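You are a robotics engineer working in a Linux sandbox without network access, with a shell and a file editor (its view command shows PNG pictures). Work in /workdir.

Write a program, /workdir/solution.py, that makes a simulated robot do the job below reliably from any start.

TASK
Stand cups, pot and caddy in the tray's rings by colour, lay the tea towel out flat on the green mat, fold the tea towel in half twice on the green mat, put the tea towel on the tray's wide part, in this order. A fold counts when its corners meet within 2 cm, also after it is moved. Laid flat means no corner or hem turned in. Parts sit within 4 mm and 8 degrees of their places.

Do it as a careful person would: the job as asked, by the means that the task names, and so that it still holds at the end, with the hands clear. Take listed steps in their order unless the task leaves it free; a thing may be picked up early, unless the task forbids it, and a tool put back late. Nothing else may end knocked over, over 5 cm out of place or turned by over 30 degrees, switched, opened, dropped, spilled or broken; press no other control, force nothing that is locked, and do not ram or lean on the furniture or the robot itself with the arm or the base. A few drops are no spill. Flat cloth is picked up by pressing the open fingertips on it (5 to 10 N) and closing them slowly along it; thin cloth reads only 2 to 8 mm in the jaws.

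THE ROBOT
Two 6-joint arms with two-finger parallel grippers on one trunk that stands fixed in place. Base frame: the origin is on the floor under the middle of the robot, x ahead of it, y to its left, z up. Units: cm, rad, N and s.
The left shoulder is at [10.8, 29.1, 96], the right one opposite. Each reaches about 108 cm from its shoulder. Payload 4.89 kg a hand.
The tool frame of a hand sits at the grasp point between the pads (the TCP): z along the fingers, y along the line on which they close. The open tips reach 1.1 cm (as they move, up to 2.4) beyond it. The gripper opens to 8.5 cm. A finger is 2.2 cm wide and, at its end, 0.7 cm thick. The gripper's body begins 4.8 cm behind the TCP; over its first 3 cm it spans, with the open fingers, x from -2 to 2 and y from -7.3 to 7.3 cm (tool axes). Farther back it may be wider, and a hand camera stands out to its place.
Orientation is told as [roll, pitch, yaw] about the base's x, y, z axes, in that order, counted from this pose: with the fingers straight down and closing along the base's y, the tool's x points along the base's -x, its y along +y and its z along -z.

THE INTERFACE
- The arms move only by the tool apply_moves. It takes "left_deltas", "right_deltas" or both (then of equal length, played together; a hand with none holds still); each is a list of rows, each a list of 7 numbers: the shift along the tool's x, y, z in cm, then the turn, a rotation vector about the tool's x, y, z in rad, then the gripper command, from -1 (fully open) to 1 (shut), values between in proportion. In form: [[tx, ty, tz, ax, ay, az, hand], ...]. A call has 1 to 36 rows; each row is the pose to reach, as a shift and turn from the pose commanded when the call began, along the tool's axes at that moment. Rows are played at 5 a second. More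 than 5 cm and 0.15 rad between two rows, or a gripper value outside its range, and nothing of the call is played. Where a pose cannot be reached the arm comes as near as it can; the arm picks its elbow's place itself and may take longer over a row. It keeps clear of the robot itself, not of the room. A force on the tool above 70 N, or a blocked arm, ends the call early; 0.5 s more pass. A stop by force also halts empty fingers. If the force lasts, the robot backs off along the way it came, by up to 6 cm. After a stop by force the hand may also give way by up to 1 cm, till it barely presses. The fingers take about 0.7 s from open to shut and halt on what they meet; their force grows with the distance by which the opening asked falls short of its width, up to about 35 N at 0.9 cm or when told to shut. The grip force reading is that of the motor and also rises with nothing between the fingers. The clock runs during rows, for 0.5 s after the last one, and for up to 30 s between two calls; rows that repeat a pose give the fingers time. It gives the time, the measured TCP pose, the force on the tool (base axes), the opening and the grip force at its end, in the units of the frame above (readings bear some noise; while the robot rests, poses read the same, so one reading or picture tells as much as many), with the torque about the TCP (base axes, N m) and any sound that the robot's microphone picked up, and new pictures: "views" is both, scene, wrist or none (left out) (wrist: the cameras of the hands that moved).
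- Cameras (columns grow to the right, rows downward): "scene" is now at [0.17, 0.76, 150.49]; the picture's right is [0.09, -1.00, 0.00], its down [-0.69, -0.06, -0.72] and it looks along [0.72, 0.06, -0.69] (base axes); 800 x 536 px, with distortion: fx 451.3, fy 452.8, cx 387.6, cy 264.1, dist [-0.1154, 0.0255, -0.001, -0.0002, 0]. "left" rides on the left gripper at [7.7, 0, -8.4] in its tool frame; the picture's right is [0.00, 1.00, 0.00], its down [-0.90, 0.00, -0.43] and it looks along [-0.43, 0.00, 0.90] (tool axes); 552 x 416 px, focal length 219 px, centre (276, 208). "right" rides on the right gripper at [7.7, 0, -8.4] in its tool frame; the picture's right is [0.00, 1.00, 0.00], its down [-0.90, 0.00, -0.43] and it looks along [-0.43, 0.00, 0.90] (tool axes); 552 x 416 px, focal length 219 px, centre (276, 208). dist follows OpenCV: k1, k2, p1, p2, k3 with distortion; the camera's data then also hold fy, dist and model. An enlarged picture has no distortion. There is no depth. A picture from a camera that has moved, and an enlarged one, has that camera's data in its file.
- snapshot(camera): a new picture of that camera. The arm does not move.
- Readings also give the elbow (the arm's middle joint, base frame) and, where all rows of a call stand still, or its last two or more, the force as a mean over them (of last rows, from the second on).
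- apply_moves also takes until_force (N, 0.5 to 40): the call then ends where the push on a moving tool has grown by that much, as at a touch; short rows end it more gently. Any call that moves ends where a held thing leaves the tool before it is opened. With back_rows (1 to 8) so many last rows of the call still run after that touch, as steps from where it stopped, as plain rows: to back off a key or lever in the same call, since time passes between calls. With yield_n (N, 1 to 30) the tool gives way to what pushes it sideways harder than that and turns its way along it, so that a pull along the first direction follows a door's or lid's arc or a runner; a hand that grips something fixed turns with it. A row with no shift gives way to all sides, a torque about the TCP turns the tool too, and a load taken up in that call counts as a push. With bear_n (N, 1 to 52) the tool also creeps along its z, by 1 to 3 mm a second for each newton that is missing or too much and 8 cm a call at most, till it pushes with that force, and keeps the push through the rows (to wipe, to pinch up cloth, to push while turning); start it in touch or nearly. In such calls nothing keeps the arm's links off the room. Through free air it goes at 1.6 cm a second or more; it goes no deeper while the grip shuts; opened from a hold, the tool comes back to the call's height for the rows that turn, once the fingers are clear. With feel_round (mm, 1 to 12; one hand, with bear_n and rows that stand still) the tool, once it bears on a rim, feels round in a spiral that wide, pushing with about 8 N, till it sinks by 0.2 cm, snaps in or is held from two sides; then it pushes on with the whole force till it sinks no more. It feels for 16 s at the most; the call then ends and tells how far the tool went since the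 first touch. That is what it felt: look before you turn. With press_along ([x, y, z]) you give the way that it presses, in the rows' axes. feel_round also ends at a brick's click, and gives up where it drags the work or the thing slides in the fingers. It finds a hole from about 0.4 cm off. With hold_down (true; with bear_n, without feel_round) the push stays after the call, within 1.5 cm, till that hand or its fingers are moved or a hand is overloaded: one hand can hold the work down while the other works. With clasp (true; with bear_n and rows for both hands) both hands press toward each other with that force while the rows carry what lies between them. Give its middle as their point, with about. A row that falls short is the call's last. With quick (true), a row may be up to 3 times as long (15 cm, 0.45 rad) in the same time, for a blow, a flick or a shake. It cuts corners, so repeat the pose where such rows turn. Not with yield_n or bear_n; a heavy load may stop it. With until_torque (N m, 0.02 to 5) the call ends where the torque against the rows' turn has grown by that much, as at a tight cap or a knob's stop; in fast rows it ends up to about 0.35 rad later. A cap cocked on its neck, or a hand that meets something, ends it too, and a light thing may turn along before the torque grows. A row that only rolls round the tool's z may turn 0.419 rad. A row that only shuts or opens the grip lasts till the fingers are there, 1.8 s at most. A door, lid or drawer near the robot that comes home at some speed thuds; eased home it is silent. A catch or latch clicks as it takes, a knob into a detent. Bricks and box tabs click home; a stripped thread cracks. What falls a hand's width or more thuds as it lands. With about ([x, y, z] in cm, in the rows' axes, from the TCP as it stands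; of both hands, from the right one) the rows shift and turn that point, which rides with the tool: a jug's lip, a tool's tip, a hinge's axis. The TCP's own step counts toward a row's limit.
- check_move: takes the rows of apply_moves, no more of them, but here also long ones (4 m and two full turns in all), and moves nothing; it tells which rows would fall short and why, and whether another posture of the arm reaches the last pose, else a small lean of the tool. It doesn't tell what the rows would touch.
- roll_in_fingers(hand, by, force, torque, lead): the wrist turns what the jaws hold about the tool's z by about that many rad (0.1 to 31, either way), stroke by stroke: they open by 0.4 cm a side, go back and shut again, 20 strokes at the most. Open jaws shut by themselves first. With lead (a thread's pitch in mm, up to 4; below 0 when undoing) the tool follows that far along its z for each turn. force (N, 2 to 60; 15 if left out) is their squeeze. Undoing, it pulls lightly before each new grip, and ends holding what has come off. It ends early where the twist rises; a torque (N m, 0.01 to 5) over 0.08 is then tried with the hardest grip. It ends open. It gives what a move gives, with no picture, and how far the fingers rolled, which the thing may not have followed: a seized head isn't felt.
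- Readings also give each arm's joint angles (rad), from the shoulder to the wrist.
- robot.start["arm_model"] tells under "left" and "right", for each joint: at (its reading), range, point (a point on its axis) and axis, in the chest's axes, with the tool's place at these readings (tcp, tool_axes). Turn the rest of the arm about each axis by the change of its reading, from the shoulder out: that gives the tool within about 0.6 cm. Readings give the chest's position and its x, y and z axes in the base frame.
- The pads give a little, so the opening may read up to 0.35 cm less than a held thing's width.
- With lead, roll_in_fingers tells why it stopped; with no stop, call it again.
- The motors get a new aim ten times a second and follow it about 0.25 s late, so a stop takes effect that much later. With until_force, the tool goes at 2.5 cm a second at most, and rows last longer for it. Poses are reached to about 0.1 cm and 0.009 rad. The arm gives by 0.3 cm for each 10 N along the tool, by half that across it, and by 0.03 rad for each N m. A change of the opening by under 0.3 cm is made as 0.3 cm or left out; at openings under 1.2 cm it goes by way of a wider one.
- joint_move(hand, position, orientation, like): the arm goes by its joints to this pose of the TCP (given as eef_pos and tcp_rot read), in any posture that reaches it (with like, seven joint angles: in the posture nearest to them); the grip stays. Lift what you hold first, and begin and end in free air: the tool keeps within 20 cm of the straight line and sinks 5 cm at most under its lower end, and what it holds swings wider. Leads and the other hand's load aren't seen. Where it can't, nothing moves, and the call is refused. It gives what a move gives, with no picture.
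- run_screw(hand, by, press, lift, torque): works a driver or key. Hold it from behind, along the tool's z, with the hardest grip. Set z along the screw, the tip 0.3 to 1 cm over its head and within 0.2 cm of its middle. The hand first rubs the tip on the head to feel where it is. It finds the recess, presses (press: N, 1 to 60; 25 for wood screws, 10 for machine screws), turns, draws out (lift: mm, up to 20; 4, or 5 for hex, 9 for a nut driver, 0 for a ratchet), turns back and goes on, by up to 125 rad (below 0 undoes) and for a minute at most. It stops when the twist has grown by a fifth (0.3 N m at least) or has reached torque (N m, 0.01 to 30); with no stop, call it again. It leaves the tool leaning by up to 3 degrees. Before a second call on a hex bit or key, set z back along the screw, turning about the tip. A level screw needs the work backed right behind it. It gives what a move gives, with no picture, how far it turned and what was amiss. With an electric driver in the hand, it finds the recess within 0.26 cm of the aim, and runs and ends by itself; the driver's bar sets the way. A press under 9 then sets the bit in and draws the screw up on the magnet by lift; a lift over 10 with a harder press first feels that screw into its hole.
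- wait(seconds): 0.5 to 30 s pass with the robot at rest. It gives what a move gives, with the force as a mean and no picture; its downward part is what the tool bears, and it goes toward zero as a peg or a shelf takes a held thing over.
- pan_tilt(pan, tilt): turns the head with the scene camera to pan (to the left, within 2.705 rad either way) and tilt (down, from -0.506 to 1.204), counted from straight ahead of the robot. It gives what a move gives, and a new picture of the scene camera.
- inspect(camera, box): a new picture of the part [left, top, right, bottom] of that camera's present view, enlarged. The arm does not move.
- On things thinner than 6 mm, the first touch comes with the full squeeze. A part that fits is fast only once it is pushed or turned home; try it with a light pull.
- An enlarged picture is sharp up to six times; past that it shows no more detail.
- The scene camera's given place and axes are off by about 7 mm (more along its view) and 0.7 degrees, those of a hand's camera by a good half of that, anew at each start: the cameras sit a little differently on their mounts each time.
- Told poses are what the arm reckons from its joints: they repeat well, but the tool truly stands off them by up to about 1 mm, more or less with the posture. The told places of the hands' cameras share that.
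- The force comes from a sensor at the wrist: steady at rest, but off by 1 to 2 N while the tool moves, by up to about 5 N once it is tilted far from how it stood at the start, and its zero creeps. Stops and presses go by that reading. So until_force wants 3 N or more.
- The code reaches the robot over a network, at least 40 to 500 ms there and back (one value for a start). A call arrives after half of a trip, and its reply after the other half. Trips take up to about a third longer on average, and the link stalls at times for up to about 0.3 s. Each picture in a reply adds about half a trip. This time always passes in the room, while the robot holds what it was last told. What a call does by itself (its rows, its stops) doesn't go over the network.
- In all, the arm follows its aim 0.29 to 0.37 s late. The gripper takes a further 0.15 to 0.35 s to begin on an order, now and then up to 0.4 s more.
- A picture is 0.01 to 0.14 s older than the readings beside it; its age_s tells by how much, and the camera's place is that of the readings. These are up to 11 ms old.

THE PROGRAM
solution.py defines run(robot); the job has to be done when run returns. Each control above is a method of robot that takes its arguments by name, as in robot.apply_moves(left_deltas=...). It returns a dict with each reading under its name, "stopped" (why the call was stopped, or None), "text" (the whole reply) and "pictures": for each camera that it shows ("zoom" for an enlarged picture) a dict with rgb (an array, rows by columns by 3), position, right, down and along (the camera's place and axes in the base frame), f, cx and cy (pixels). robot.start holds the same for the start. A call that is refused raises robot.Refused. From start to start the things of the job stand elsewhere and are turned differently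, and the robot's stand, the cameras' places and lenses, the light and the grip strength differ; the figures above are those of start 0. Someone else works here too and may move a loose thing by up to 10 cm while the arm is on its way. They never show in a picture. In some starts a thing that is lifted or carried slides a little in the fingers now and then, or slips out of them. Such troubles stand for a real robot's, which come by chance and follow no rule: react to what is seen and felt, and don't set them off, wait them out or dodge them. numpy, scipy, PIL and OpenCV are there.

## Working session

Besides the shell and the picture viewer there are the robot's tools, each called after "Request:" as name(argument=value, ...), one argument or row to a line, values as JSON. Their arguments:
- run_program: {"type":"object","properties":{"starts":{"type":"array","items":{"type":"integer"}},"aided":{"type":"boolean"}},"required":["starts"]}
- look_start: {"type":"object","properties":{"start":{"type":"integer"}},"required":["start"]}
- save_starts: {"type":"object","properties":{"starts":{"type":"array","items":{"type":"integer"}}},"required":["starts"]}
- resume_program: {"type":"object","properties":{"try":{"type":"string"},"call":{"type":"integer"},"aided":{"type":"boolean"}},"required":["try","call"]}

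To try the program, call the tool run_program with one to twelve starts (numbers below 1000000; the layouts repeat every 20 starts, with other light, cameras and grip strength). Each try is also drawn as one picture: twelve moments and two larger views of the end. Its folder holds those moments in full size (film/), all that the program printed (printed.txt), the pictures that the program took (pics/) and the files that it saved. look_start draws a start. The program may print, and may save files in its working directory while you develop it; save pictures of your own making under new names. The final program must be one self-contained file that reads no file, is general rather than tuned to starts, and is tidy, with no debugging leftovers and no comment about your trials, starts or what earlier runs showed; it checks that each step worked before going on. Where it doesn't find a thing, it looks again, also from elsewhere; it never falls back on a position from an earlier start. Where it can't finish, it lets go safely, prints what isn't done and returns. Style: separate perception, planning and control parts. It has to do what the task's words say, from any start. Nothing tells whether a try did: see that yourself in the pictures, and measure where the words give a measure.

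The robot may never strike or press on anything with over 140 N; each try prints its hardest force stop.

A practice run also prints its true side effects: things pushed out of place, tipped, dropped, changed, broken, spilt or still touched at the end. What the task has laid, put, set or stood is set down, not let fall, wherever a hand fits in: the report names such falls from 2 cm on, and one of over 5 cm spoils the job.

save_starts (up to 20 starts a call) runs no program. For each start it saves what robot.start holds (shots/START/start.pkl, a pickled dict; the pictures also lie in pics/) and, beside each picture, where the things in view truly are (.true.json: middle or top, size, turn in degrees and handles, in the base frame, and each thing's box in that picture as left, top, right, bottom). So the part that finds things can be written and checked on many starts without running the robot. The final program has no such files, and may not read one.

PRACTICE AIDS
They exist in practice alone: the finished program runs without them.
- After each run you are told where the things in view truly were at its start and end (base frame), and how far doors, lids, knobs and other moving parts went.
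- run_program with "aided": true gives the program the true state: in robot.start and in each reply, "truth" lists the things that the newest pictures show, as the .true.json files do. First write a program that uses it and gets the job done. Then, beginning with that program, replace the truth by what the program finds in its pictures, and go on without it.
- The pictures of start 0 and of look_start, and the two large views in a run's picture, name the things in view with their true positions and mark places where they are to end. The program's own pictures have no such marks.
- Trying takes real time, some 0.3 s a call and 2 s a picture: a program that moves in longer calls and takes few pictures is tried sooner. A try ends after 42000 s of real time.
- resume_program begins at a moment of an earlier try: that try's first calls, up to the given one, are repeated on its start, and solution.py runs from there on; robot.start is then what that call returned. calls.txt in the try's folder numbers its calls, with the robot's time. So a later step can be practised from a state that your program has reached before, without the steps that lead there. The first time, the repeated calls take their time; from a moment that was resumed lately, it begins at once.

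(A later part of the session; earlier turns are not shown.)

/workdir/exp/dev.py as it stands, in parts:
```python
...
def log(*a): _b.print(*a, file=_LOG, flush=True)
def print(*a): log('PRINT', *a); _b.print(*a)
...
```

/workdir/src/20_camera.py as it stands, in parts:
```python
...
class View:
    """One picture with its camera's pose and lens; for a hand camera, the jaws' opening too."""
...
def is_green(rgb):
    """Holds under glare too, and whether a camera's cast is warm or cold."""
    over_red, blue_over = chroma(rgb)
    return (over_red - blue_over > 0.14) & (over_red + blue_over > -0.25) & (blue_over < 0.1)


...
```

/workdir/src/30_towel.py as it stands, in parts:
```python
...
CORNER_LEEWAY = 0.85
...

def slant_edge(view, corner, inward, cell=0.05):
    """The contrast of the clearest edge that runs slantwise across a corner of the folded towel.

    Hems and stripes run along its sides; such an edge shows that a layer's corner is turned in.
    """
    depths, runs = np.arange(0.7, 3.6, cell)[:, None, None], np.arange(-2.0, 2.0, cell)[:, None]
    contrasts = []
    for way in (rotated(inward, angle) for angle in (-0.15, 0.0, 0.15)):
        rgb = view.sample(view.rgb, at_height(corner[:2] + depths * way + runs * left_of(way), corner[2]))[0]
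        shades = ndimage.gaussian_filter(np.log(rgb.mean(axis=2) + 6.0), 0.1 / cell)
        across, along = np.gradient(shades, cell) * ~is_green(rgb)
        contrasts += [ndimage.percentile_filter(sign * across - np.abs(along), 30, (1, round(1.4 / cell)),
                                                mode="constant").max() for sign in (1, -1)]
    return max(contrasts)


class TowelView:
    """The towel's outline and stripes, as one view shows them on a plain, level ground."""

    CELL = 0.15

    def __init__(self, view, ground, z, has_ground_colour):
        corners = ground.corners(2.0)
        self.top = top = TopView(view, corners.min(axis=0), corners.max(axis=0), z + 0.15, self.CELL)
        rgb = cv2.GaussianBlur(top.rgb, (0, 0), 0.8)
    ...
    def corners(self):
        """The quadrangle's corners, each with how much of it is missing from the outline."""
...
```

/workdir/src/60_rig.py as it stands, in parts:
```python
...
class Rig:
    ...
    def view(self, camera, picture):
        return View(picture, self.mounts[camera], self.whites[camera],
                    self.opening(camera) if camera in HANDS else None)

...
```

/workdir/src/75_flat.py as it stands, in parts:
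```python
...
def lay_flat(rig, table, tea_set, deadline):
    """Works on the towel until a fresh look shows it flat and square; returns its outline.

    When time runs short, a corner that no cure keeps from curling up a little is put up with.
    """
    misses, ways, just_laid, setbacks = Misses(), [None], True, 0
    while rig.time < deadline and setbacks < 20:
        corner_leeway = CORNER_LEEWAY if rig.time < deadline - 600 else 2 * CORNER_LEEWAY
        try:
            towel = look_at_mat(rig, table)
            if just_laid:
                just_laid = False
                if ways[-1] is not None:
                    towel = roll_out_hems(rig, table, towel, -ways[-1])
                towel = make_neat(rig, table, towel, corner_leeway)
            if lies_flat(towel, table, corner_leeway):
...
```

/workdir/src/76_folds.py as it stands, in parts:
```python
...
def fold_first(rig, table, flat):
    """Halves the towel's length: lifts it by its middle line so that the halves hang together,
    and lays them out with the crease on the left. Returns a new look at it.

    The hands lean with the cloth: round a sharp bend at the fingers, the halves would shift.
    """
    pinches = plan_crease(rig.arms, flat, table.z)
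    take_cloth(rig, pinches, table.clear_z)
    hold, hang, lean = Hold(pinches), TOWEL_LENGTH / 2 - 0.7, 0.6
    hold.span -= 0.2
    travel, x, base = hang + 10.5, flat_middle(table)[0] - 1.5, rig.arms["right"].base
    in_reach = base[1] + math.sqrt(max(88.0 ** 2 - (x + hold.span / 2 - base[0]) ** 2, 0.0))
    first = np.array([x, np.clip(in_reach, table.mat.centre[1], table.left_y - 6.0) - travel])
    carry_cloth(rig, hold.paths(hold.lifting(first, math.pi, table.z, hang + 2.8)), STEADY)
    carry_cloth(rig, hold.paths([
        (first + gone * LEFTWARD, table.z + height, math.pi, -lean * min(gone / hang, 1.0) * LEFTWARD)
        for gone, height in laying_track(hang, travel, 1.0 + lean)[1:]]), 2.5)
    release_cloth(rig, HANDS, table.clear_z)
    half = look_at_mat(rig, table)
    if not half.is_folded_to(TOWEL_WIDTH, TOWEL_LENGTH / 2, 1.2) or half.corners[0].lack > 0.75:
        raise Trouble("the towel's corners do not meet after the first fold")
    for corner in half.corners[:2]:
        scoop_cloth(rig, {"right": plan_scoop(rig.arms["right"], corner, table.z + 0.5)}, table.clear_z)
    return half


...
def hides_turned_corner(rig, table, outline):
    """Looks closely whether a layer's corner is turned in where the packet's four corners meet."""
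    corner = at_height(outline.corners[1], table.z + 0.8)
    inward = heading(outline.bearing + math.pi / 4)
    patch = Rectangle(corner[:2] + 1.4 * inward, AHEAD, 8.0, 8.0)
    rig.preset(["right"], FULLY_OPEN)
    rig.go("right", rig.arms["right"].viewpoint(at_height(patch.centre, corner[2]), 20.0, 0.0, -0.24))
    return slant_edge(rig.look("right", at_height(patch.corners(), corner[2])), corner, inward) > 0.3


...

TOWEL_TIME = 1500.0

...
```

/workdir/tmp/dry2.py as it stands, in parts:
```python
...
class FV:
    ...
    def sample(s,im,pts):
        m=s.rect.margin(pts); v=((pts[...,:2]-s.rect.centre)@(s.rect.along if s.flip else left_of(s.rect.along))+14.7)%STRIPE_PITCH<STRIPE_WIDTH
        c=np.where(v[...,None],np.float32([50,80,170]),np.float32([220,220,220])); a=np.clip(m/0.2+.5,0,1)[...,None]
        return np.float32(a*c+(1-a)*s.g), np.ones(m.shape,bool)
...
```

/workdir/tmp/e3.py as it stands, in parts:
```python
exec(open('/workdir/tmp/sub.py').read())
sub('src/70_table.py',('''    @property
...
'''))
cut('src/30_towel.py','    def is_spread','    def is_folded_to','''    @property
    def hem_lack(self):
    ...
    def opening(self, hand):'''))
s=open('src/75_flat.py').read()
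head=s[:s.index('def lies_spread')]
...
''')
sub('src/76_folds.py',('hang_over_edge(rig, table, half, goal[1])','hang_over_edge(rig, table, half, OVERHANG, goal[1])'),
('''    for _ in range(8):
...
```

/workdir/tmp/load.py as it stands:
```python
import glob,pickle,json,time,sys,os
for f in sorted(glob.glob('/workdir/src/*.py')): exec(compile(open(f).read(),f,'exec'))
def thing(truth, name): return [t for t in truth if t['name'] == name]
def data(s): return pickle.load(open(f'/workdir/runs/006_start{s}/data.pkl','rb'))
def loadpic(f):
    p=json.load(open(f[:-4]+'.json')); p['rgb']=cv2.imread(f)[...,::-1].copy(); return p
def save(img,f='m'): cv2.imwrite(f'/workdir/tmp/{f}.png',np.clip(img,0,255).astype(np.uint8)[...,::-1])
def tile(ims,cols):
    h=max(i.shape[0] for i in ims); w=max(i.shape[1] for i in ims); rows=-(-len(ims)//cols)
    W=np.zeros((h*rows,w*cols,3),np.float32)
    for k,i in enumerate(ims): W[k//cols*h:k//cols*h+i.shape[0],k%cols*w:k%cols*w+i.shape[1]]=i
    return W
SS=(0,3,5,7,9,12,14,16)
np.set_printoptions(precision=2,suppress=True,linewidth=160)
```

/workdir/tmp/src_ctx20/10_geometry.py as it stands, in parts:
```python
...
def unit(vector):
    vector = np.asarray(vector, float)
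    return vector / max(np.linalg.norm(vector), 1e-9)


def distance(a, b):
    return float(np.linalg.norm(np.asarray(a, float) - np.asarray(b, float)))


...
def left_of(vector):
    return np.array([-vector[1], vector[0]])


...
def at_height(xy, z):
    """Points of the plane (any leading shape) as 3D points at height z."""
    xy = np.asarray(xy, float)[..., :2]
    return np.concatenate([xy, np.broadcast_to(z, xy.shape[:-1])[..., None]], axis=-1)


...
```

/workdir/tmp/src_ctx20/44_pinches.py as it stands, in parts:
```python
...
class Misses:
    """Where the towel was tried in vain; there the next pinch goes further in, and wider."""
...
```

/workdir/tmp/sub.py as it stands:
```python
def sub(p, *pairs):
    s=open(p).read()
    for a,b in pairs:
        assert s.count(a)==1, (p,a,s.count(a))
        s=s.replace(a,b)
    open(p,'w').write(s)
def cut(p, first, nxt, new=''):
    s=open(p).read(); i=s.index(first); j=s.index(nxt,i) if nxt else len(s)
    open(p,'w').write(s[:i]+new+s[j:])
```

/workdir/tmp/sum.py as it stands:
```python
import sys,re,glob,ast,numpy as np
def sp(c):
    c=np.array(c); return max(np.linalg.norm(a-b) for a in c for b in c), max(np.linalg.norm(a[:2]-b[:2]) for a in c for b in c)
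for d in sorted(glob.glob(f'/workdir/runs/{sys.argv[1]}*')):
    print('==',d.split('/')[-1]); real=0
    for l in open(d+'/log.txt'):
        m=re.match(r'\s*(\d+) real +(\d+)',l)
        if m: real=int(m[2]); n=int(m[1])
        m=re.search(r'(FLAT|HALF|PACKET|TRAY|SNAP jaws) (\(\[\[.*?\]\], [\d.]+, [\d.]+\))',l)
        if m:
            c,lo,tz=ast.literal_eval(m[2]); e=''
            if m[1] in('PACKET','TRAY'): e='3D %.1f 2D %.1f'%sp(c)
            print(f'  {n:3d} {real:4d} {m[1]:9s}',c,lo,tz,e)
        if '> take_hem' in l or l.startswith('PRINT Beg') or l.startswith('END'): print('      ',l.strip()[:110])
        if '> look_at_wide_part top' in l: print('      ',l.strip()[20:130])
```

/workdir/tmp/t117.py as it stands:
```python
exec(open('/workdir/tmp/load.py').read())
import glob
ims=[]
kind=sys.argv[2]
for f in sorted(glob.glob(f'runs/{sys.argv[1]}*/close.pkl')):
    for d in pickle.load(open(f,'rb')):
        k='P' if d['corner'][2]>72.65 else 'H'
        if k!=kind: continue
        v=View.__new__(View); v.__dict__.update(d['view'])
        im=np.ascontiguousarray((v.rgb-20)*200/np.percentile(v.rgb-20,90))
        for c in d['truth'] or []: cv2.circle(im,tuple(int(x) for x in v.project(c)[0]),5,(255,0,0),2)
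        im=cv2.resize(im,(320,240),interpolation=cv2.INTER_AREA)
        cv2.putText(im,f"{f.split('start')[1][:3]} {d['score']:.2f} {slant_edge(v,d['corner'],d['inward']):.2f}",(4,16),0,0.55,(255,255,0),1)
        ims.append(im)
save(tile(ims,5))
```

```bash
cd /workdir; cat > tmp/t119.py <<'EOF'
exec(open('/workdir/tmp/load.py').read())
import glob
data=[]
for f in sorted(glob.glob('runs/05[1-9]*/close.pkl')):
    for d in pickle.load(open(f,'rb')):
        v=View.__new__(View); v.__dict__.update(d['view']); c=np.array(d['truth'])
        k='P' if d['corner'][2]>72.65 else 'H'
        ear=k=='P' and max(distance(a,b) for a in c for b in c)>2.05
        data.append((f.split('start')[1][:3]+k,v,d['corner'],d['inward'],ear))
d=pickle.load(open('runs/050_start203/close.pkl','rb'))
data.append(('203P',View(d['pics'][0],d['mount'],d['white']),d['corner']-(-1,1,-0.3),unit(np.array([-1.,1])),True))
def score(view,corner,inward,off,sig,pct,L,k,signs,cell=0.05):
    depths, runs = np.arange(0.7, 3.6, cell)[:, None, None], np.arange(-2.0, 2.0, cell)[:, None]
    out=[]
    for way in (rotated(inward, angle) for angle in (-0.15, 0.0, 0.15)):
        rgb = view.sample(view.rgb, at_height(corner[:2] + depths * way + runs * left_of(way), corner[2]))[0]
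        g=rgb.mean(axis=2)
        shades = ndimage.gaussian_filter(np.log(g + off*np.percentile(g,90)), (sig[0]/cell,sig[1]/cell))*(1+off)
        across, along = np.gradient(shades, cell) * ~is_green(rgb)
        for s in signs:
            x=s*across-k*np.abs(along)
            out.append(ndimage.percentile_filter(x,pct,(1,round(L/cell)),mode='constant').max())
    return max(out)
res=[]
for off,sig,pct,L,k,signs in itertools.product((0.03,0.4),((0.06,0.15),(0.1,0.1),(0.1,0.2),(0.16,0.16)),(15,35),(1.2,1.7),(1.0,),((1,),(-1,),(1,-1))):
    s=np.array([score(v,c,i,off,sig,pct,L,k,signs) for _,v,c,i,_ in data]); e=np.array([x[-1] for x in data]); P=np.array([x[0][-1]=='P' for x in data])
    res.append((s[e].min()/s[~e&P].max(),s[e].min()/s[~e].max(),off,sig,pct,L,k,signs,np.round(s[e],2).tolist(),np.round(np.sort(s[~e])[-4:],2).tolist()))
for r in sorted(res,reverse=True)[:14]: print(*[round(float(x),2) for x in r[:2]],*r[2:8],[round(x,2) for x in r[8]],[round(x,2) for x in r[9]])
EOF
time python3 tmp/t119.py; python3 tmp/sum.py 051_start224 2>/dev/null | head -5; grep -E "STAGE|look_at_mat|PRINT" runs/051_start224/log.txt | cut -c1-190
```

```text
2.69 0.98 0.03 (0.1, 0.1) 15 1.7 1.0 (1, -1) [0.15, 0.33, 0.28, 0.56] [0.12, 0.12, 0.15, 0.15]
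2.69 0.98 0.03 (0.1, 0.1) 15 1.7 1.0 (1,) [0.15, 0.33, 0.28, 0.3] [0.12, 0.12, 0.15, 0.15]
2.59 0.99 0.4 (0.1, 0.1) 15 1.7 1.0 (1, -1) [0.14, 0.33, 0.27, 0.53] [0.11, 0.11, 0.14, 0.15]
2.59 0.99 0.4 (0.1, 0.1) 15 1.7 1.0 (1,) [0.14, 0.33, 0.27, 0.28] [0.11, 0.11, 0.14, 0.15]
2.36 1.32 0.4 (0.1, 0.1) 35 1.7 1.0 (1, -1) [0.27, 0.36, 0.34, 0.56] [0.17, 0.18, 0.2, 0.2]
2.36 1.32 0.4 (0.1, 0.1) 35 1.7 1.0 (1,) [0.27, 0.36, 0.34, 0.33] [0.17, 0.18, 0.2, 0.2]
2.05 1.1 0.4 (0.1, 0.1) 15 1.2 1.0 (1, -1) [0.28, 0.42, 0.32, 0.57] [0.15, 0.16, 0.18, 0.26]
2.05 1.1 0.4 (0.1, 0.1) 15 1.2 1.0 (1,) [0.28, 0.42, 0.32, 0.32] [0.15, 0.16, 0.18, 0.26]
1.99 1.12 0.03 (0.06, 0.15) 15 1.7 1.0 (1, -1) [0.24, 0.36, 0.4, 0.72] [0.19, 0.2, 0.21, 0.21]
1.99 1.12 0.03 (0.06, 0.15) 15 1.7 1.0 (1,) [0.24, 0.36, 0.4, 0.45] [0.19, 0.2, 0.21, 0.21]
1.92 1.09 0.4 (0.06, 0.15) 35 1.7 1.0 (1, -1) [0.33, 0.59, 0.51, 0.7] [0.22, 0.23, 0.26, 0.3]
1.92 1.09 0.4 (0.06, 0.15) 35 1.7 1.0 (1,) [0.33, 0.59, 0.51, 0.43] [0.22, 0.23, 0.26, 0.3]
1.88 1.1 0.4 (0.06, 0.15) 15 1.7 1.0 (1, -1) [0.22, 0.35, 0.38, 0.69] [0.16, 0.18, 0.2, 0.2]
1.88 1.1 0.4 (0.06, 0.15) 15 1.7 1.0 (1,) [0.22, 0.35, 0.38, 0.43] [0.16, 0.18, 0.2, 0.2]
== 051_start224
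  239 1558 FLAT      [[96.1, -37.2, 72.4], [67.1, -37.3, 72.8], [65.7, 5.5, 72.1], [95.0, 6.1, 72.1]] 0.99 72.8 
       PRINT Beginning anew with the towel: the towel's corners do not meet after the first fold.
  379 2603 FLAT      [[95.7, 6.0, 72.1], [66.1, 5.3, 72.1], [66.9, -37.7, 72.6], [95.9, -36.9, 72.9]] 1.0 72.9 
  400 2727 HALF      [[95.2, -35.1, 72.5], [67.1, -33.8, 72.4], [65.6, -35.6, 72.5], [94.6, -35.1, 73.4]] 0.51 73.4 
STAGE seat_tea_set after call 22
PRINT Looking again: the cup is no longer where it was.
STAGE fold_onto_tray after call 92
   > look_at_mat top1 area 0 SPREAD [ 9.5  6.3 22.4 22.1 26.9 19.6]
STAGE make_neat after call 94
STAGE fetch_towel after call 94
   > look_at_mat top2 area 433 [ 76.31 -20.16] d[ 4.05 19.43] b[48.01 38.86] skew 10.2 dir 68 mf 2.4 lack [ 0.1 -0.   5.3  1.5] SPREAD [16.  10.3 37.6 28.1 43.9 22.8]
STAGE make_neat after call 110
STAGE open_further after call 110
STAGE spread_out after call 110
PRINT Looking again: the towel is not between the fingers.
STAGE free_hands after call 113
   > look_at_mat top3 area 443 [ 76.41 -20.89] d[ 4.01 18.99] b[48.14 40.47] skew 10.3 dir 68 mf 2.2 lack [0.8 0.3 4.8 1. ] SPREAD [16.1 10.4 38.8 28.4 44.5 23.8]
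STAGE open_further after call 118
STAGE spread_out after call 118
   > look_at_mat top4 area 712 [ 71.03 -11.69] d[25.4   7.44] b[43.46 46.62] skew 6.9 dir 101 mf 0.6 lack [1.5 1.2 0.4 0.5] SPREAD [24.7  8.8 40.4 41.7 49.1 33.5]
STAGE make_neat after call 130
STAGE open_further after call 130
STAGE spread_out after call 130
   > look_at_mat top5 area 647 [ 69.99 -12.45] d[25.26  7.51] b[44.16 45.79] skew 12.3 dir 102 mf 0.5 lack [ 0.6  0.8  1.6 -0. ] SPREAD [24.4  9.9 41.7 41.1 50.2 31.2]
STAGE make_neat after call 143
STAGE open_further after call 143
STAGE spread_out after call 143
   > look_at_mat top6 area 1080 [ 76.49 -15.72] d[25.28 25.05] b[43.09 42.19] skew 2.9 dir 93 mf 0.4 lack [-0.1  0.7  0.5  0.3] SPREAD [23.  22.5 42.8 40.9 49.  46.2]
STAGE slide_into_place after call 155
   > look_at_mat top7 area 1096 [ 83.01 -15.76] d[25.07 25.87] b[42.67 42.72] skew 2.6 dir 93 mf 0.4 lack [0.4 0.3 0.2 0.5] SPREAD [23.1 23.5 42.4 41.1 49.1 46.6]
STAGE make_neat after call 161
STAGE open_further after call 161
STAGE spread_out after call 161
   > look_at_mat top8 area 1168 [ 86.1 -14.8] d[26.2  26.98] b[43.33 43.17] skew 0.9 dir 89 mf 1.1 lack [ 0.6 -0.5  0.   0.3] SPREAD [27.1 29.  41.9 42.3 51.8 49.4]
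STAGE slide_into_place after call 173
   > look_at_mat top9 area 1272 [ 81.05 -14.72] d[28.97 29.26] b[43.51 43.12] skew 1.2 dir 90 mf 0.2 lack [0.7 0.2 0.6 0.1] SPREAD [28.4 29.1 43.1 42.2 52.6 50.2]
STAGE make_neat after call 180
STAGE square_up after call 180
   > look_at_mat top10 area 1287 [ 81.11 -14.67] d[29.1  29.46] b[43.61 43.55] skew 0.2 dir 89 mf 0.2 lack [0.9 0.1 0.6 0.2] SPREAD [28.4 29.3 43.2 42.8 52.6 51. ]
STAGE open_further after call 187
STAGE spread_out after call 187
   > look_at_mat top11 area 1147 [ 77.71 -15.61] d[25.71 26.39] b[43.65 43.08] skew 0.6 dir 91 mf 1.2 lack [-0.9  0.3  0.6 -0.4] SPREAD [26.8 27.6 43.4 41.2 51.4 49.1]
STAGE slide_into_place after call 199
   > look_at_mat top12 area 1282 [ 81.64 -16.02] d[29.34 29.17] b[43.56 43.33] skew 0.6 dir 92 mf 0.1 lack [1.1 0.2 0.4 0.5] SPREAD [28.1 29.1 43.2 41.9 52.3 50.2]
STAGE make_neat after call 206
STAGE strip_near_hem after call 206
STAGE hang_over_edge after call 206
   > look_at_mat top13 area 925 [ 74.39 -15.21] d[21.46 20.63] b[43.8  43.17] skew 0.2 dir 90 mf 0.5 lack [-0.1  0.4  0.4 -0.1] SPREAD [25.8 25.4 43.4 41.7 50.2 49.1]
STAGE slide_into_place after call 212
   > look_at_mat top14 area 1290 [ 80.87 -15.53] d[29.49 29.38] b[43.55 43.39] skew 0.6 dir 92 mf 0.2 lack [1.1 0.2 0.4 0.6] SPREAD [28.2 29.3 43.2 42.  52.4 50.4]
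STAGE smooth_corners after call 219
   > look_at_mat top15 area 1294 [ 80.85 -15.6 ] d[29.44 29.4 ] b[43.61 43.61] skew 0.4 dir 92 mf 0.2 lack [0.7 0.1 0.4 0.5] SPREAD [29.1 29.3 43.3 42.8 52.3 51.7]
STAGE square_up after call 230
STAGE smooth_corners after call 230
   > look_at_mat top16 area 1293 [ 80.82 -15.59] d[29.39 29.4 ] b[43.62 43.52] skew 0.5 dir 92 mf 0.2 lack [0.7 0.1 0.4 0.5] SPREAD [29.  29.3 43.3 42.8 52.4 51.6]
STAGE fold_first after call 241
   > look_at_mat top17 area 663 [ 80.45 -24.67] d[29.9  29.98] b[21.92 21.88] skew 0.3 dir 90 mf 0.2 lack [0.8 0.1 0.2 0.2] SPREAD [29.  29.4  0.4  0.6 29.6 28.8]
PRINT Beginning anew with the towel: the towel's corners do not meet after the first fold.
STAGE free_hands after call 251
   > look_at_mat top18 area 663 [ 80.43 -24.7 ] d[29.92 29.98] b[21.93 21.91] skew 0.3 dir 90 mf 0.2 lack [1.  0.2 0.2 0.2] SPREAD [29.  29.4  0.4  0.6 29.6 28.8]
STAGE make_neat after call 253
STAGE open_further after call 253
STAGE spread_out after call 253
   > look_at_mat top19 area 921 [77.33 -6.89] d[41.57 21.91] b[27.12 36.24] skew 14.0 dir 103 mf 0.6 lack [-0.6  1.3  1.4  0.8] SPREAD [27.3 25.4 39.3 24.1 51.  17.6]
STAGE slide_into_place after call 266
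PRINT Looking again: the towel offers no two corners to slide it by.
STAGE free_hands after call 266
   > look_at_mat top20 area 921 [77.31 -6.91] d[41.61 21.89] b[27.1  36.31] skew 14.1 dir 103 mf 0.6 lack [-0.8  1.4  1.4  0.8] SPREAD [27.3 25.4 39.3 24.1 51.  17.6]
STAGE open_further after call 268
STAGE spread_out after call 268
   > look_at_mat top21 area 1025 [ 75.73 -14.85] d[27.07 21.28] b[42.82 42.18] skew 4.7 dir 95 mf 1.1 lack [0.5 0.7 1.1 1.1] SPREAD [24.1 15.3 40.4 42.3 48.6 42.2]
STAGE slide_into_place after call 281
   > look_at_mat top22 area 1046 [ 83.76 -14.21] d[26.58 21.87] b[41.8  44.09] skew 3.2 dir 91 mf 0.5 lack [0.6 0.3 0.1 0.8] SPREAD [24.5 16.5 42.1 41.1 48.7 43.6]
STAGE make_neat after call 287
STAGE open_further after call 287
STAGE spread_out after call 287
   > look_at_mat top23 area 1253 [ 87.02 -15.45] d[28.96 28.66] b[43.13 43.52] skew 0.9 dir 89 mf 1.5 lack [0.7 1.1 0.6 0.8] SPREAD [25.1 27.  42.6 42.6 51.6 48.2]
STAGE slide_into_place after call 299
   > look_at_mat top24 area 1286 [ 81.1  -15.51] d[29.6  29.12] b[43.4  43.51] skew 0.6 dir 90 mf 0.2 lack [0.5 1.2 0.2 1.1] SPREAD [27.8 28.1 42.6 41.6 52.1 48.9]
STAGE make_neat after call 306
STAGE strip_near_hem after call 306
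STAGE hang_over_edge after call 306
   > look_at_mat top25 area 926 [ 74.19 -15.31] d[21.   21.16] b[43.54 43.52] skew 0.1 dir 90 mf 0.4 lack [0.  1.3 0.3 0. ] SPREAD [23.4 26.7 42.5 41.7 49.8 48.1]
STAGE slide_into_place after call 312
   > look_at_mat top26 area 1289 [ 81.53 -15.62] d[29.76 29.08] b[43.08 43.86] skew 0.3 dir 91 mf 0.2 lack [0.6 1.1 0.  1.2] SPREAD [28.  28.5 42.9 41.3 52.2 49.2]
STAGE smooth_corners after call 319
   > look_at_mat top27 area 1297 [ 81.44 -15.43] d[29.68 29.28] b[43.42 43.9 ] skew 0.2 dir 92 mf 0.2 lack [0.5 1.1 0.1 0.8] SPREAD [27.9 29.  43.4 41.7 52.3 50. ]
STAGE bring_far_hem_near after call 330
   > look_at_mat top28 area 1197 [ 85.38 -15.16] d[40.11 43.72] b[29.54 28.99] skew 1.9 dir 77 mf 5.2 lack [ 1.  -0.1  4.1  0.3] SPREAD [27.5 28.4 42.9 41.6 51.8 49.6]
   > look_at_mat top29 area 1083 [ 81.9 -14.9] d[29.11 29.37] b[36.92 36.71] skew 1.2 dir 76 mf 1.2 lack [ 0.3 -0.   0.6  1.1] SPREAD [27.7 29.  36.4 35.  47.  44.2]
STAGE slide_into_place after call 344
   > look_at_mat top30 area 1122 [ 77.46 -13.73] d[26.16 29.97] b[43.82 36.59] skew 1.8 dir 87 mf 0.9 lack [0.1 1.5 1.7 0.6] SPREAD [27.6 29.2 43.  34.1 48.8 46.6]
STAGE slide_into_place after call 350
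   > look_at_mat top31 area 1285 [ 81.61 -14.86] d[29.34 29.67] b[42.83 43.53] skew 0.5 dir 90 mf 0.2 lack [0.6 0.  0.4 1.3] SPREAD [27.9 28.6 42.5 41.7 52.  49.4]
STAGE strip_near_hem after call 357
STAGE hang_over_edge after call 357
   > look_at_mat top32 area 924 [ 74.36 -15.26] d[20.57 21.47] b[43.72 43.23] skew 0.2 dir 90 mf 0.5 lack [-0.1  0.3  0.5 -0.1] SPREAD [24.3 24.9 43.3 41.9 50.3 48.1]
STAGE slide_into_place after call 363
   > look_at_mat top33 area 1298 [ 81.17 -15.61] d[29.57 29.61] b[43.32 43.65] skew 0.5 dir 91 mf 0.2 lack [ 0.6 -0.   0.3  0.5] SPREAD [29.6 29.  42.9 43.  52.3 51.7]
STAGE square_up after call 370
STAGE smooth_corners after call 370
   > look_at_mat top34 area 1299 [ 81.14 -15.6 ] d[29.55 29.66] b[43.31 43.66] skew 0.6 dir 91 mf 0.2 lack [ 0.6 -0.   0.3  0.5] SPREAD [29.6 29.  42.9 43.  52.3 51.7]
STAGE fold_first after call 381
   > look_at_mat top35 area 661 [ 80.35 -24.58] d[29.82 29.78] b[21.96 21.83] skew 0.1 dir 91 mf 0.2 lack [0.2 0.2 0.1 0.5] SPREAD [28.1 29.   0.6  2.3 29.6 27.5]
STAGE fold_second after call 404
STAGE hang_over_edge after call 404
   > look_at_mat top36 area 467 [74.   -1.11] d[21.19 21.02] b[21.69 21.86] skew 0.1 dir 90 mf 0.1 lack [0.1 0.5 0.1 0.1] SPREAD [25.8 25.7  0.6  1.7 26.3 25.3]
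   > look_at_mat top37 area 328 [72.09 -0.73] d[14.97 14.91] b[21.53 21.65] skew 0.6 dir 93 mf 0.4 lack [ 0.3  0.1 -0.   0.3] SPREAD [2.1 0.5 0.2 2.3 0.6 2.3]
PRINT Beginning anew with the towel: the towel's corners do not meet after the second fold.
STAGE free_hands after call 429
   > look_at_mat top38 area 329 [72.1  -0.78] d[14.97 14.91] b[21.51 21.93] skew 0.2 dir 93 mf 0.6 lack [0.5 0.1 0.  0.4] SPREAD [2.1 0.5 0.2 2.3 0.6 2.3]
STAGE make_neat after call 431
STAGE open_further after call 431
   > look_at_mat top39 area 447 [75.31 -8.06] d[19.76 12.91] b[28.02 30.87] skew 5.2 dir 95 mf 2.6 lack [4.7 2.6 1.4 0.4] SPREAD [20.6 23.9  5.3  7.8 24.6 18.4]
STAGE make_neat after call 442
STAGE open_further after call 442
STAGE spread_out after call 442
   > look_at_mat top40 area 870 [77.09 -7.5 ] d[39.97 23.25] b[24.87 34.27] skew 12.5 dir 102 mf 0.6 lack [-0.   1.4  0.2  0.2] SPREAD [26.9 20.7 38.2 18.9 45.8 18. ]
STAGE make_neat after call 454
STAGE open_further after call 454
STAGE spread_out after call 454
   > look_at_mat top41 area 974 [ 75.71 -14.34] d[23.41 23.53] b[42.49 40.24] skew 2.5 dir 89 mf 1.2 lack [-1.3  1.4  1.4  0.8] SPREAD [19.6 17.8 40.4 41.5 48.7 41. ]
STAGE slide_into_place after call 467
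   > look_at_mat top42 area 1084 [ 84.14 -14.63] d[28.31 21.72] b[42.74 43.42] skew 3.6 dir 87 mf 0.6 lack [0.1 1.2 0.3 0.4] SPREAD [27.5 17.8 42.  41.2 51.3 42.6]
STAGE make_neat after call 473
STAGE open_further after call 473
STAGE spread_out after call 473
PRINT Looking again: the towel is not between the fingers.
STAGE free_hands after call 478
   > look_at_mat top43 area 428 [74.   -7.82] d[25.53  7.58] b[41.42 25.31] skew 4.8 dir 109 mf 3.0 lack [ 2.6  6.6  0.9 -0.2] SPREAD [21.2  6.2  7.4 31.5 13.5 25.8]
STAGE open_further after call 486
STAGE spread_out after call 486
   > look_at_mat top44 area 622 [ 74.78 -16.68] d[31.83 15.78] b[35.59 40.08] skew 21.8 dir 110 mf 3.2 lack [ 0.1  7.3 -8.6  3.1] SPREAD [19.9 24.1 25.4 32.6 12.8 38.7]
STAGE make_neat after call 498
STAGE open_further after call 498
STAGE spread_out after call 498
   > look_at_mat top45 area 703 [ 73.66 -13.77] d[21.99 27.08] b[22.41 47.46] skew 5.4 dir 84 mf 2.5 lack [ 2.  -0.1  0.6  0.6] SPREAD [27.5 22.1 37.2 32.5 16.5 39.7]
STAGE make_neat after call 511
STAGE open_further after call 511
   > look_at_mat top46 area 613 [ 78.82 -11.79] d[24.08 16.89] b[43.46 31.43] skew 20.2 dir 56 mf 0.7 lack [0.8 1.9 1.2 3. ] SPREAD [19.  22.1 25.4 22.2  4.7 44.3]
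STAGE make_neat after call 523
STAGE open_further after call 523
STAGE spread_out after call 523/workdir/tmp/t119.py:27: RuntimeWarning: invalid value encountered in scalar divide
  res.append((s[e].min()/s[~e&P].max(),s[e].min()/s[~e].max(),off,sig,pct,L,k,signs,np.round(s[e],2).tolist(),np.round(np.sort(s[~e])[-4:],2).tolist()))

real	0m25.898s
user	0m25.942s
sys	0m0.128s
```

```bash
cd /workdir && python3 tmp/t96.py 041 043 | cut -c1-150; for f in runs/04[139]_*/log.txt runs/051_*/log.txt; do grep -B1 -H "after the first fold" $f | grep look_at_mat | cut -c6-220; done; python3 tmp/t117.py 051 H
```

```text
041_start72 F z[0.1 0.3 0.1 0.1] tz1.0 l[0.5 0.2 0.6 0.6] | H 0.4 0.5 tz1.1 l[0.4 0.3] mf0.1 | P 0.9 | T 1.0
041_start73 F z[0.1 0.1 0.1 0.2] tz1.2 l[0.4 0.4 0.2 0.5] | H 0.3 0.8 tz1.4 l[0.4 0.3] mf0.2 | P 0.9 | T 0.9
041_start74 F z[0.1 0.1 0.1 0.1] tz0.6 l[ 0.5  0.5 -0.1  0.5] | H 0.3 0.4 tz0.9 l[0.3 0.6] mf0.2 | P 0.7 | T 0.7
041_start76 F z[1.5 0.1 0.1 0.4] tz1.5 l[0.6 0.5 0.3 0. ] | H 2.2 0.5 tz1.7 l[1.1 0.2] mf0.2 | P 1.9 | T 2.1
041_start77 F z[0.1 0.1 0.1 0.2] tz0.6 l[0.1 0.4 0.2 0.3] | H 0.8 0.9 tz0.7 l[0.2 0.2] mf0.1 | P 1.5 | T 1.6
041_start78 F z[0.6 0.1 0.1 0.2] tz0.8 l[0.2 0.4 0.3 0.3] | H 0.6 0.5 tz1.0 l[0.3 0.4] mf0.1 | P 1.1
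041_start78 F z[0.7 0.7 0.6 0.1] tz0.8 l[0.2 0.1 0.2 0.3] | H 0.8 1.7 tz1.7 l[0.5 0.2] mf0.2 | P 1.0
041_start78 F z[0.7 0.1 0.7 0.5] tz1.0 l[0.5 0.  0.2 0.2] | H 1.6 3.6 tz1.6 l[0.4 0.3] mf0.2
041_start78 F z[0.4 1.4 0.1 0.1] tz1.4 l[ 0.1 -0.1  0.3  0.4] | H 0.6 1.5 tz1.9 l[0.1 0.4] mf0.1 | P 1.3
041_start80 F z[0.1 0.1 0.1 0.1] tz0.9 l[0.5 0.3 0.2 0.4] | H 2.0 0.3 tz1.2 l[0.8 0.3] mf0.2 | P 2.4 | T 2.1
041_start81 F z[0.1 0.1 0.1 0.1] tz0.7 l[0.4 0.1 0.2 0.4] | H 0.6 0.8 tz1.5 l[0.2 0.6] mf0.1 | P 1.8 | T 1.9
041_start82 F z[0.1 0.1 0.1 0.1] tz0.9 l[0.1 0.1 0.5 0.4] | H 0.5 0.7 tz1.1 l[0.3 0.7] mf0.3 | P 1.2 | T 1.0
041_start83 F z[0.1 0.1 0.6 0.1] tz0.7 l[0.3 0.4 0.1 0.3] | H 0.5 0.6 tz1.0 l[0.3 0.4] mf0.2 | P 1.1 | T 1.1
043_start85 F z[0.1 0.3 0.5 0.1] tz1.1 l[0.5 0.3 0.7 0.5] | H 0.4 0.9 tz1.1 l[0.4 0.3] mf0.1 | P 1.1 | T 1.3
043_start86 F z[0.1 0.1 0.1 0.1] tz0.7 l[0.3 0.2 0.2 0.4] | H 0.5 0.2 tz0.9 l[0.1 0.2] mf0.1 | P 0.6 | T 0.9
043_start87 F z[0.1 0.4 0.7 0.1] tz0.8 l[ 0.6  0.3 -0.2  0.4] | H 0.5 1.1 tz1.1 l[0.4 0.3] mf0.2 | P 1.2 | T 1.4
043_start88 F z[0.4 0.1 0.1 0.1] tz0.6 l[0.5 0.1 0.1 0.4] | H 2.4 0.7 tz1.1 l[0.2 0.5] mf0.1 | P 2.3 | T 2.3
043_start90 F z[0.1 0.5 0.1 0.1] tz0.7 l[ 0.1 -0.1  0.4  0.3] | H 0.7 0.8 tz1.2 l[0.3 0. ] mf0.1 | P 0.8 | T 0.9
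043_start92 F z[0.1 0.1 0.1 0.2] tz1.3 l[0.4 0.6 0.1 0.5] | H 0.2 0.9 tz1.3 l[0.4 0.3] mf0.2 | P 1.1 | T 1.3
043_start98 F z[0.6 0.2 0.7 0.5] tz1.0 l[ 0.8  0.4 -0.2  0.4] | H 0.5 0.3 tz1.2 l[0.2 0.5] mf0.2 | P 0.8 | T 1.0
051_start224/log.txt-   > look_at_mat top17 area 663 [ 80.45 -24.67] d[29.9  29.98] b[21.92 21.88] skew 0.3 dir 90 mf 0.2 lack [0.8 0.1 0.2 0.2] SPREAD [29.  29.4  0.4  0.6 29.6 28.8]
```

View /workdir/tmp/m.png

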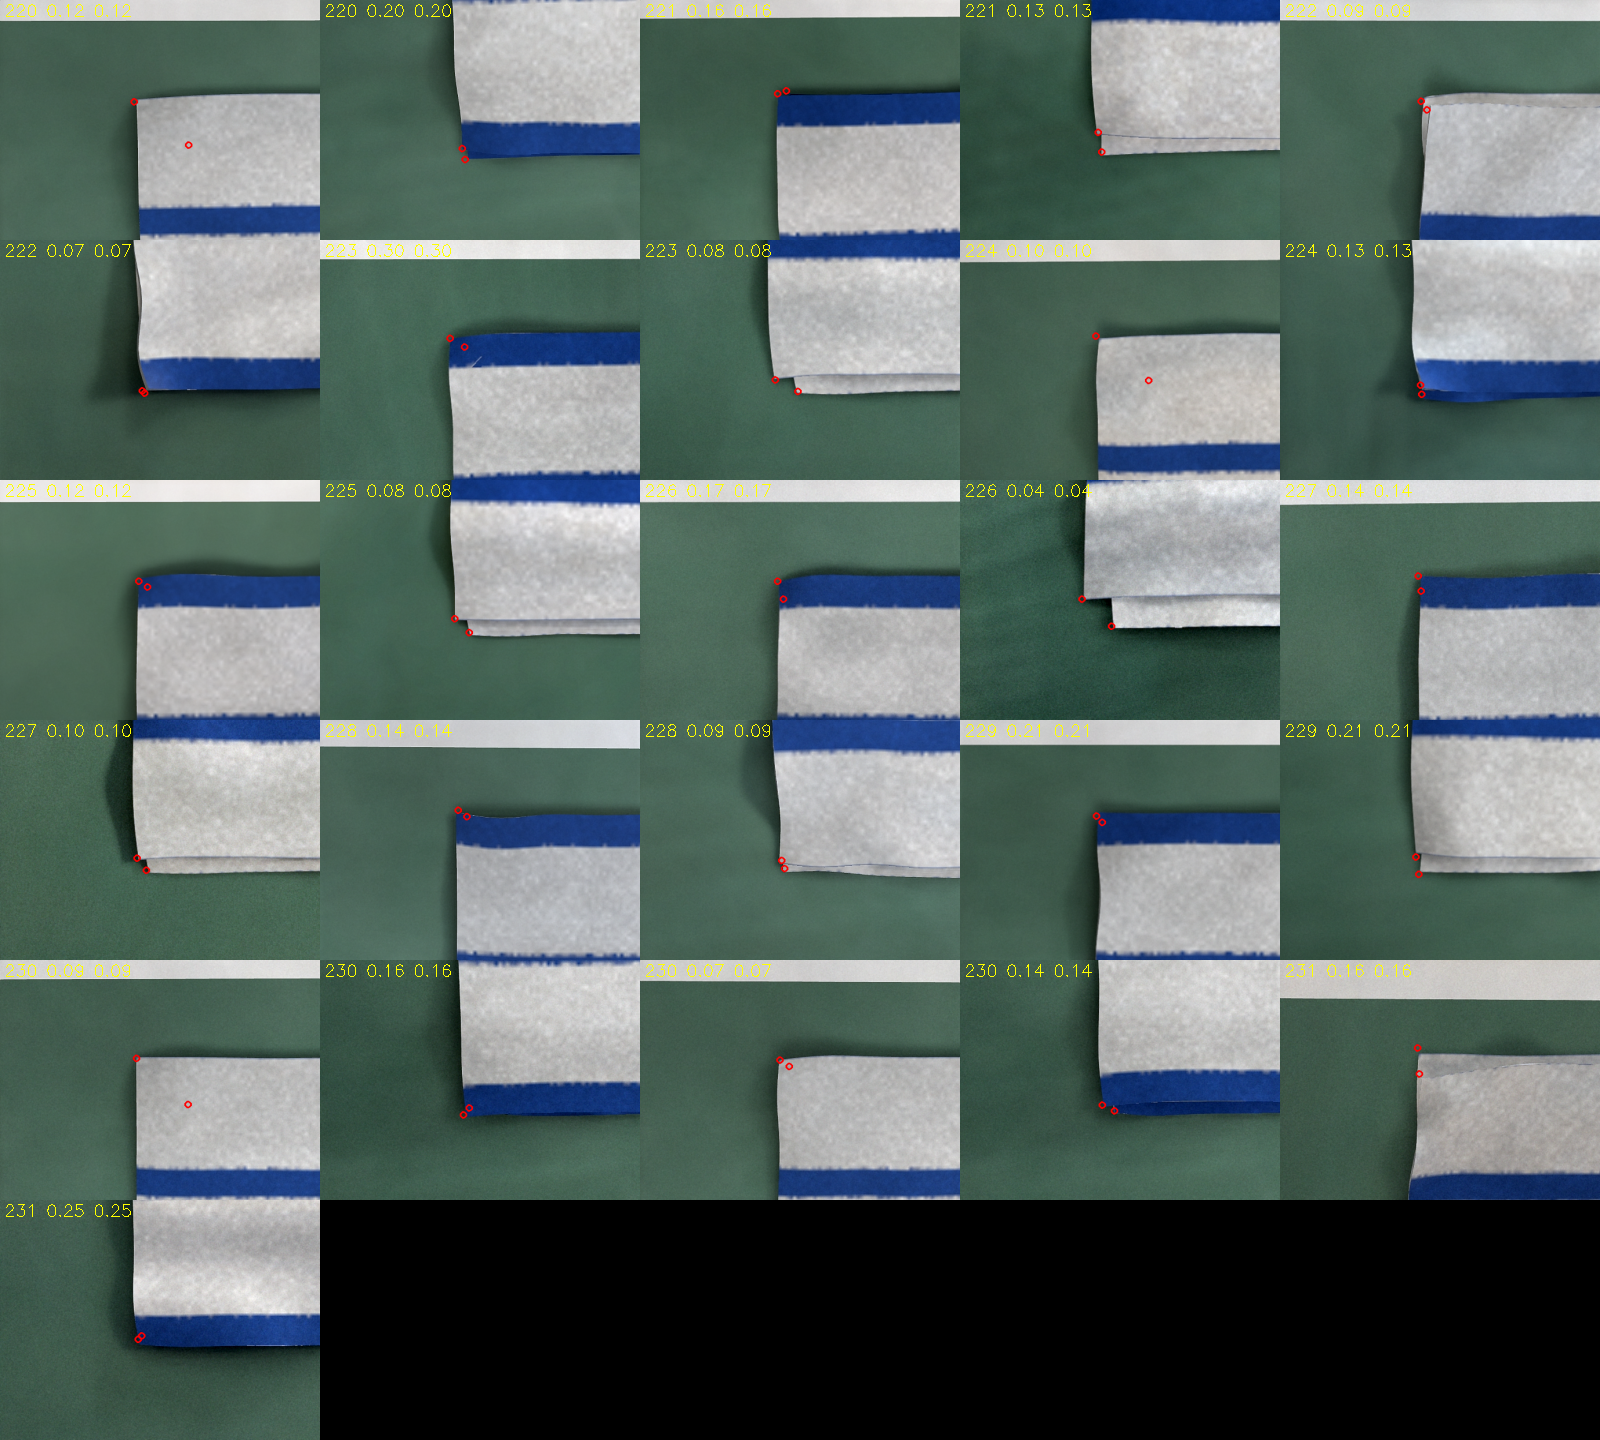

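```bash
cd /workdir && cat > tmp/e1.py <<'EOF'
exec(open('/workdir/tmp/sub.py').read())
cut('src/30_towel.py', 'def slant_edge(', 'class TowelView:', '''def slant_edge(view, corner, inward, cell=0.05):
    """The contrast of the clearest edge that runs slantwise across a corner of the folded towel.

    Hems and stripes run along its sides; such an edge shows that a layer's corner is turned in.
    """
    depths, runs = np.arange(0.7, 3.6, cell)[:, None, None], np.arange(-2.0, 2.0, cell)[:, None]
    contrasts = []
    for way in (rotated(inward, angle) for angle in (-0.15, 0.0, 0.15)):
        points = at_height(corner[:2] + depths * way + runs * left_of(way), corner[2])
        rgb = view.sample(view.rgb, points)[0]
        grey = rgb.mean(axis=2)
        shades = ndimage.gaussian_filter(np.log(grey / np.percentile(grey, 90) + 0.4), 0.1 / cell)
        across, along = np.gradient(shades, cell) * ~is_green(rgb)
        contrasts += [ndimage.percentile_filter(sign * across - np.abs(along), 35,
                                                (1, round(1.7 / cell)), mode="constant").max()
                      for sign in (1, -1)]
    return max(contrasts)


''')
sub('src/76_folds.py', ('corner, inward) > 0.3', 'corner, inward) > 0.125'), ('half.corners[0].lack > 0.75', 'half.corners[0].is_turned_in'),
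    ('TOWEL_TIME = 1500.0', 'TOWEL_TIME = 3000.0'))
sub('src/75_flat.py', ('''    When time runs short, a corner that no cure keeps from curling up a little is put up with.
    """
    misses, ways, just_laid, setbacks = Misses(), [None], True, 0
''', '''    After long efforts, a corner that no cure keeps from curling up a little is put up with.
    """
    misses, ways, just_laid, setbacks, begun = Misses(), [None], True, 0, rig.time
'''), ('CORNER_LEEWAY if rig.time < deadline - 600 else 2 * CORNER_LEEWAY', 'CORNER_LEEWAY if rig.time < begun + 900 else 2 * CORNER_LEEWAY'))
EOF
python3 tmp/e1.py && ./build.sh && sed -i '/^def score/,$d' tmp/t119.py && cat >> tmp/t119.py <<'EOF'
print([(n,round(float(slant_edge(v,c,i)),3),e) for n,v,c,i,e in data if n[-1]=='P'])
EOF
python3 tmp/t119.py; grep -E "PRINT|STAGE|refine_tray|plan_carry" runs/051_start225/log.txt | cut -c1-200 | head -30;  grep -E "PRINT|STAGE|refine_tray|plan_carry" runs/051_start231/log.txt | cut -c1-200 | head -20
```

```text
3098 solution.py
[('220P', 0.191, True), ('221P', 0.039, False), ('222P', 0.026, False), ('223P', 0.047, False), ('224P', 0.26, True), ('225P', 0.081, False), ('226P', 0.077, False), ('227P', 0.046, False), ('228P', 0.058, False), ('229P', 0.039, False), ('230P', 0.241, True), ('230P', 0.077, False), ('231P', 0.08, False), ('203P', 0.4, True)]
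STAGE seat_tea_set after call 22
   > refine_tray (array([93.  , 31.49]), np.float64(0.9), 'err [-0.1   0.09] 0.2')
   > plan_carry ('cup', array([68.74, 10.77, 74.67]), array([84.19, 20.09, 75.27]), 0.0, array([0.89, 0.  , 0.  , 0.  ]))
   > plan_carry ('cup', array([93.22,  9.18, 74.67]), array([84.19, 20.09, 75.27]), 0.0, array([0.94, 0.2 , 0.  , 0.  ]))
   > refine_tray (array([93.06, 31.42]), np.float64(0.93), 'err [-0.04  0.02] 0.2')
   > refine_tray (array([93.04, 31.41]), np.float64(0.92), 'err [-0.06  0.01] 0.2')
   > plan_carry ('cup', array([93.22,  9.18, 74.67]), array([83.38, 26.77, 75.27]), 0.0, array([ 1.01,  0.2 , -0.94, -0.94]))
PRINT Looking again: the cup is no longer where it was.
   > refine_tray (array([93.  , 31.48]), np.float64(0.91), 'err [-0.1   0.08] 0.2')
   > plan_carry ('cup', array([86.54,  4.04, 74.67]), array([83.34, 26.83, 75.27]), 0.0, array([ 0.96,  0.  , -0.94, -0.94]))
   > refine_tray (array([93.05, 31.43]), np.float64(0.94), 'err [-0.05  0.03] 0.1')
   > refine_tray (array([93.06, 31.43]), np.float64(0.93), 'err [-0.04  0.03] 0.1')
   > plan_carry ('pot', array([60.4 , 11.11, 74.92]), array([82.56, 33.55, 75.52]), 0.0, array([ 0.96,  0.  , -0.94, -0.94]))
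PRINT Looking again: stopped in row 7 (left hand): the held thing left the tool; the commanded pose is now the measured one.
   > refine_tray (array([92.98, 31.48]), np.float64(0.9), 'err [-0.12  0.08] 0.2')
   > plan_carry ('pot', array([65.77, 17.6 , 74.92]), array([82.47, 33.58, 75.52]), 0.0, array([ 0.96,  0.  , -0.94, -0.94]))
   > refine_tray (array([93.07, 31.49]), np.float64(0.91), 'err [-0.03  0.09] 0.1')
   > refine_tray (array([93.06, 31.43]), np.float64(0.9), 'err [-0.04  0.03] 0.0')
   > plan_carry ('caddy', array([80.91, 10.71, 74.92]), array([81.73, 40.31, 75.52]), 0.0, array([ 0.98,  0.  , -0.94, -0.94]))
   > refine_tray (array([93.06, 31.5 ]), np.float64(0.94), 'err [-0.04  0.1 ] 0.2')
   > refine_tray (array([93.06, 31.48]), np.float64(0.91), 'err [-0.04  0.08] 0.2')
   > refine_tray (array([93.07, 31.27]), np.float64(0.87), 'err [-0.13  0.07] 0.1')
STAGE fold_onto_tray after call 107
STAGE make_neat after call 109
STAGE fetch_towel after call 109
STAGE make_neat after call 125
STAGE open_further after call 125
STAGE spread_out after call 125
STAGE make_neat after call 137
STAGE open_further after call 137
STAGE seat_tea_set after call 22
   > refine_tray (array([91.85, 37.15]), np.float64(0.87), 'err [-0.15 -0.15] -0.2')
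   > plan_carry ('cup', array([66.72, 13.23, 74.65]), array([82.39, 26.3 , 75.25]), 0.0, array([0.89, 0.  , 0.  , 0.  ]))
   > plan_carry ('cup', array([83.96, 16.55, 74.65]), array([82.39, 26.3 , 75.25]), 0.0, array([0.89, 0.  , 0.  , 0.  ]))
   > refine_tray (array([91.91, 37.13]), np.float64(0.93), 'err [-0.09 -0.17] -0.2')
   > refine_tray (array([91.9 , 37.13]), np.float64(0.91), 'err [-0.1  -0.17] -0.2')
   > plan_carry ('cup', array([83.96, 16.55, 74.65]), array([81.99, 33.06, 75.25]), 0.0, array([ 0.96,  0.  , -0.94, -0.94]))
   > refine_tray (array([91.93, 37.15]), np.float64(0.93), 'err [-0.07 -0.15] -0.2')
   > refine_tray (array([91.9 , 37.13]), np.float64(0.92), 'err [-0.1  -0.17] -0.2')
   > plan_carry ('pot', array([54.64, 21.3 , 74.9 ]), array([81.53, 39.84, 75.5 ]), 0.0, array([ 0.96,  0.  , -0.94, -0.94]))
   > refine_tray (array([91.93, 37.16]), np.float64(0.9), 'err [-0.07 -0.14] -0.2')
   > refine_tray (array([91.94, 37.18]), np.float64(0.94), 'err [-0.06 -0.12] -0.2')
   > plan_carry ('caddy', array([74.27, 12.82, 74.9 ]), array([81.12, 46.68, 75.5 ]), 0.0, array([ 0.99,  0.1 , -0.94, -0.94]))
PRINT Looking again: stopped in row 6 (left hand): the held thing left the tool; the commanded pose is now the measured one.
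   > refine_tray (array([91.85, 37.15]), np.float64(0.86), 'err [-0.15 -0.15] -0.1')
   > plan_carry ('caddy', array([77.79,  9.09, 74.56]), array([81.03, 46.65, 75.5 ]), 0.0, array([ 3.67,  1.  , -0.49,  0.16]))
   > refine_tray (array([91.93, 37.14]), np.float64(0.83), 'err [-0.07 -0.16] -0.3')
   > refine_tray (array([92.15, 37.36]), np.float64(0.47), 'err [0.15 0.06] 0.8')
   > refine_tray (array([91.73, 37.18]), np.float64(0.82), 'err [-0.17 -0.22] 0.0')
STAGE fold_onto_tray after call 103
```

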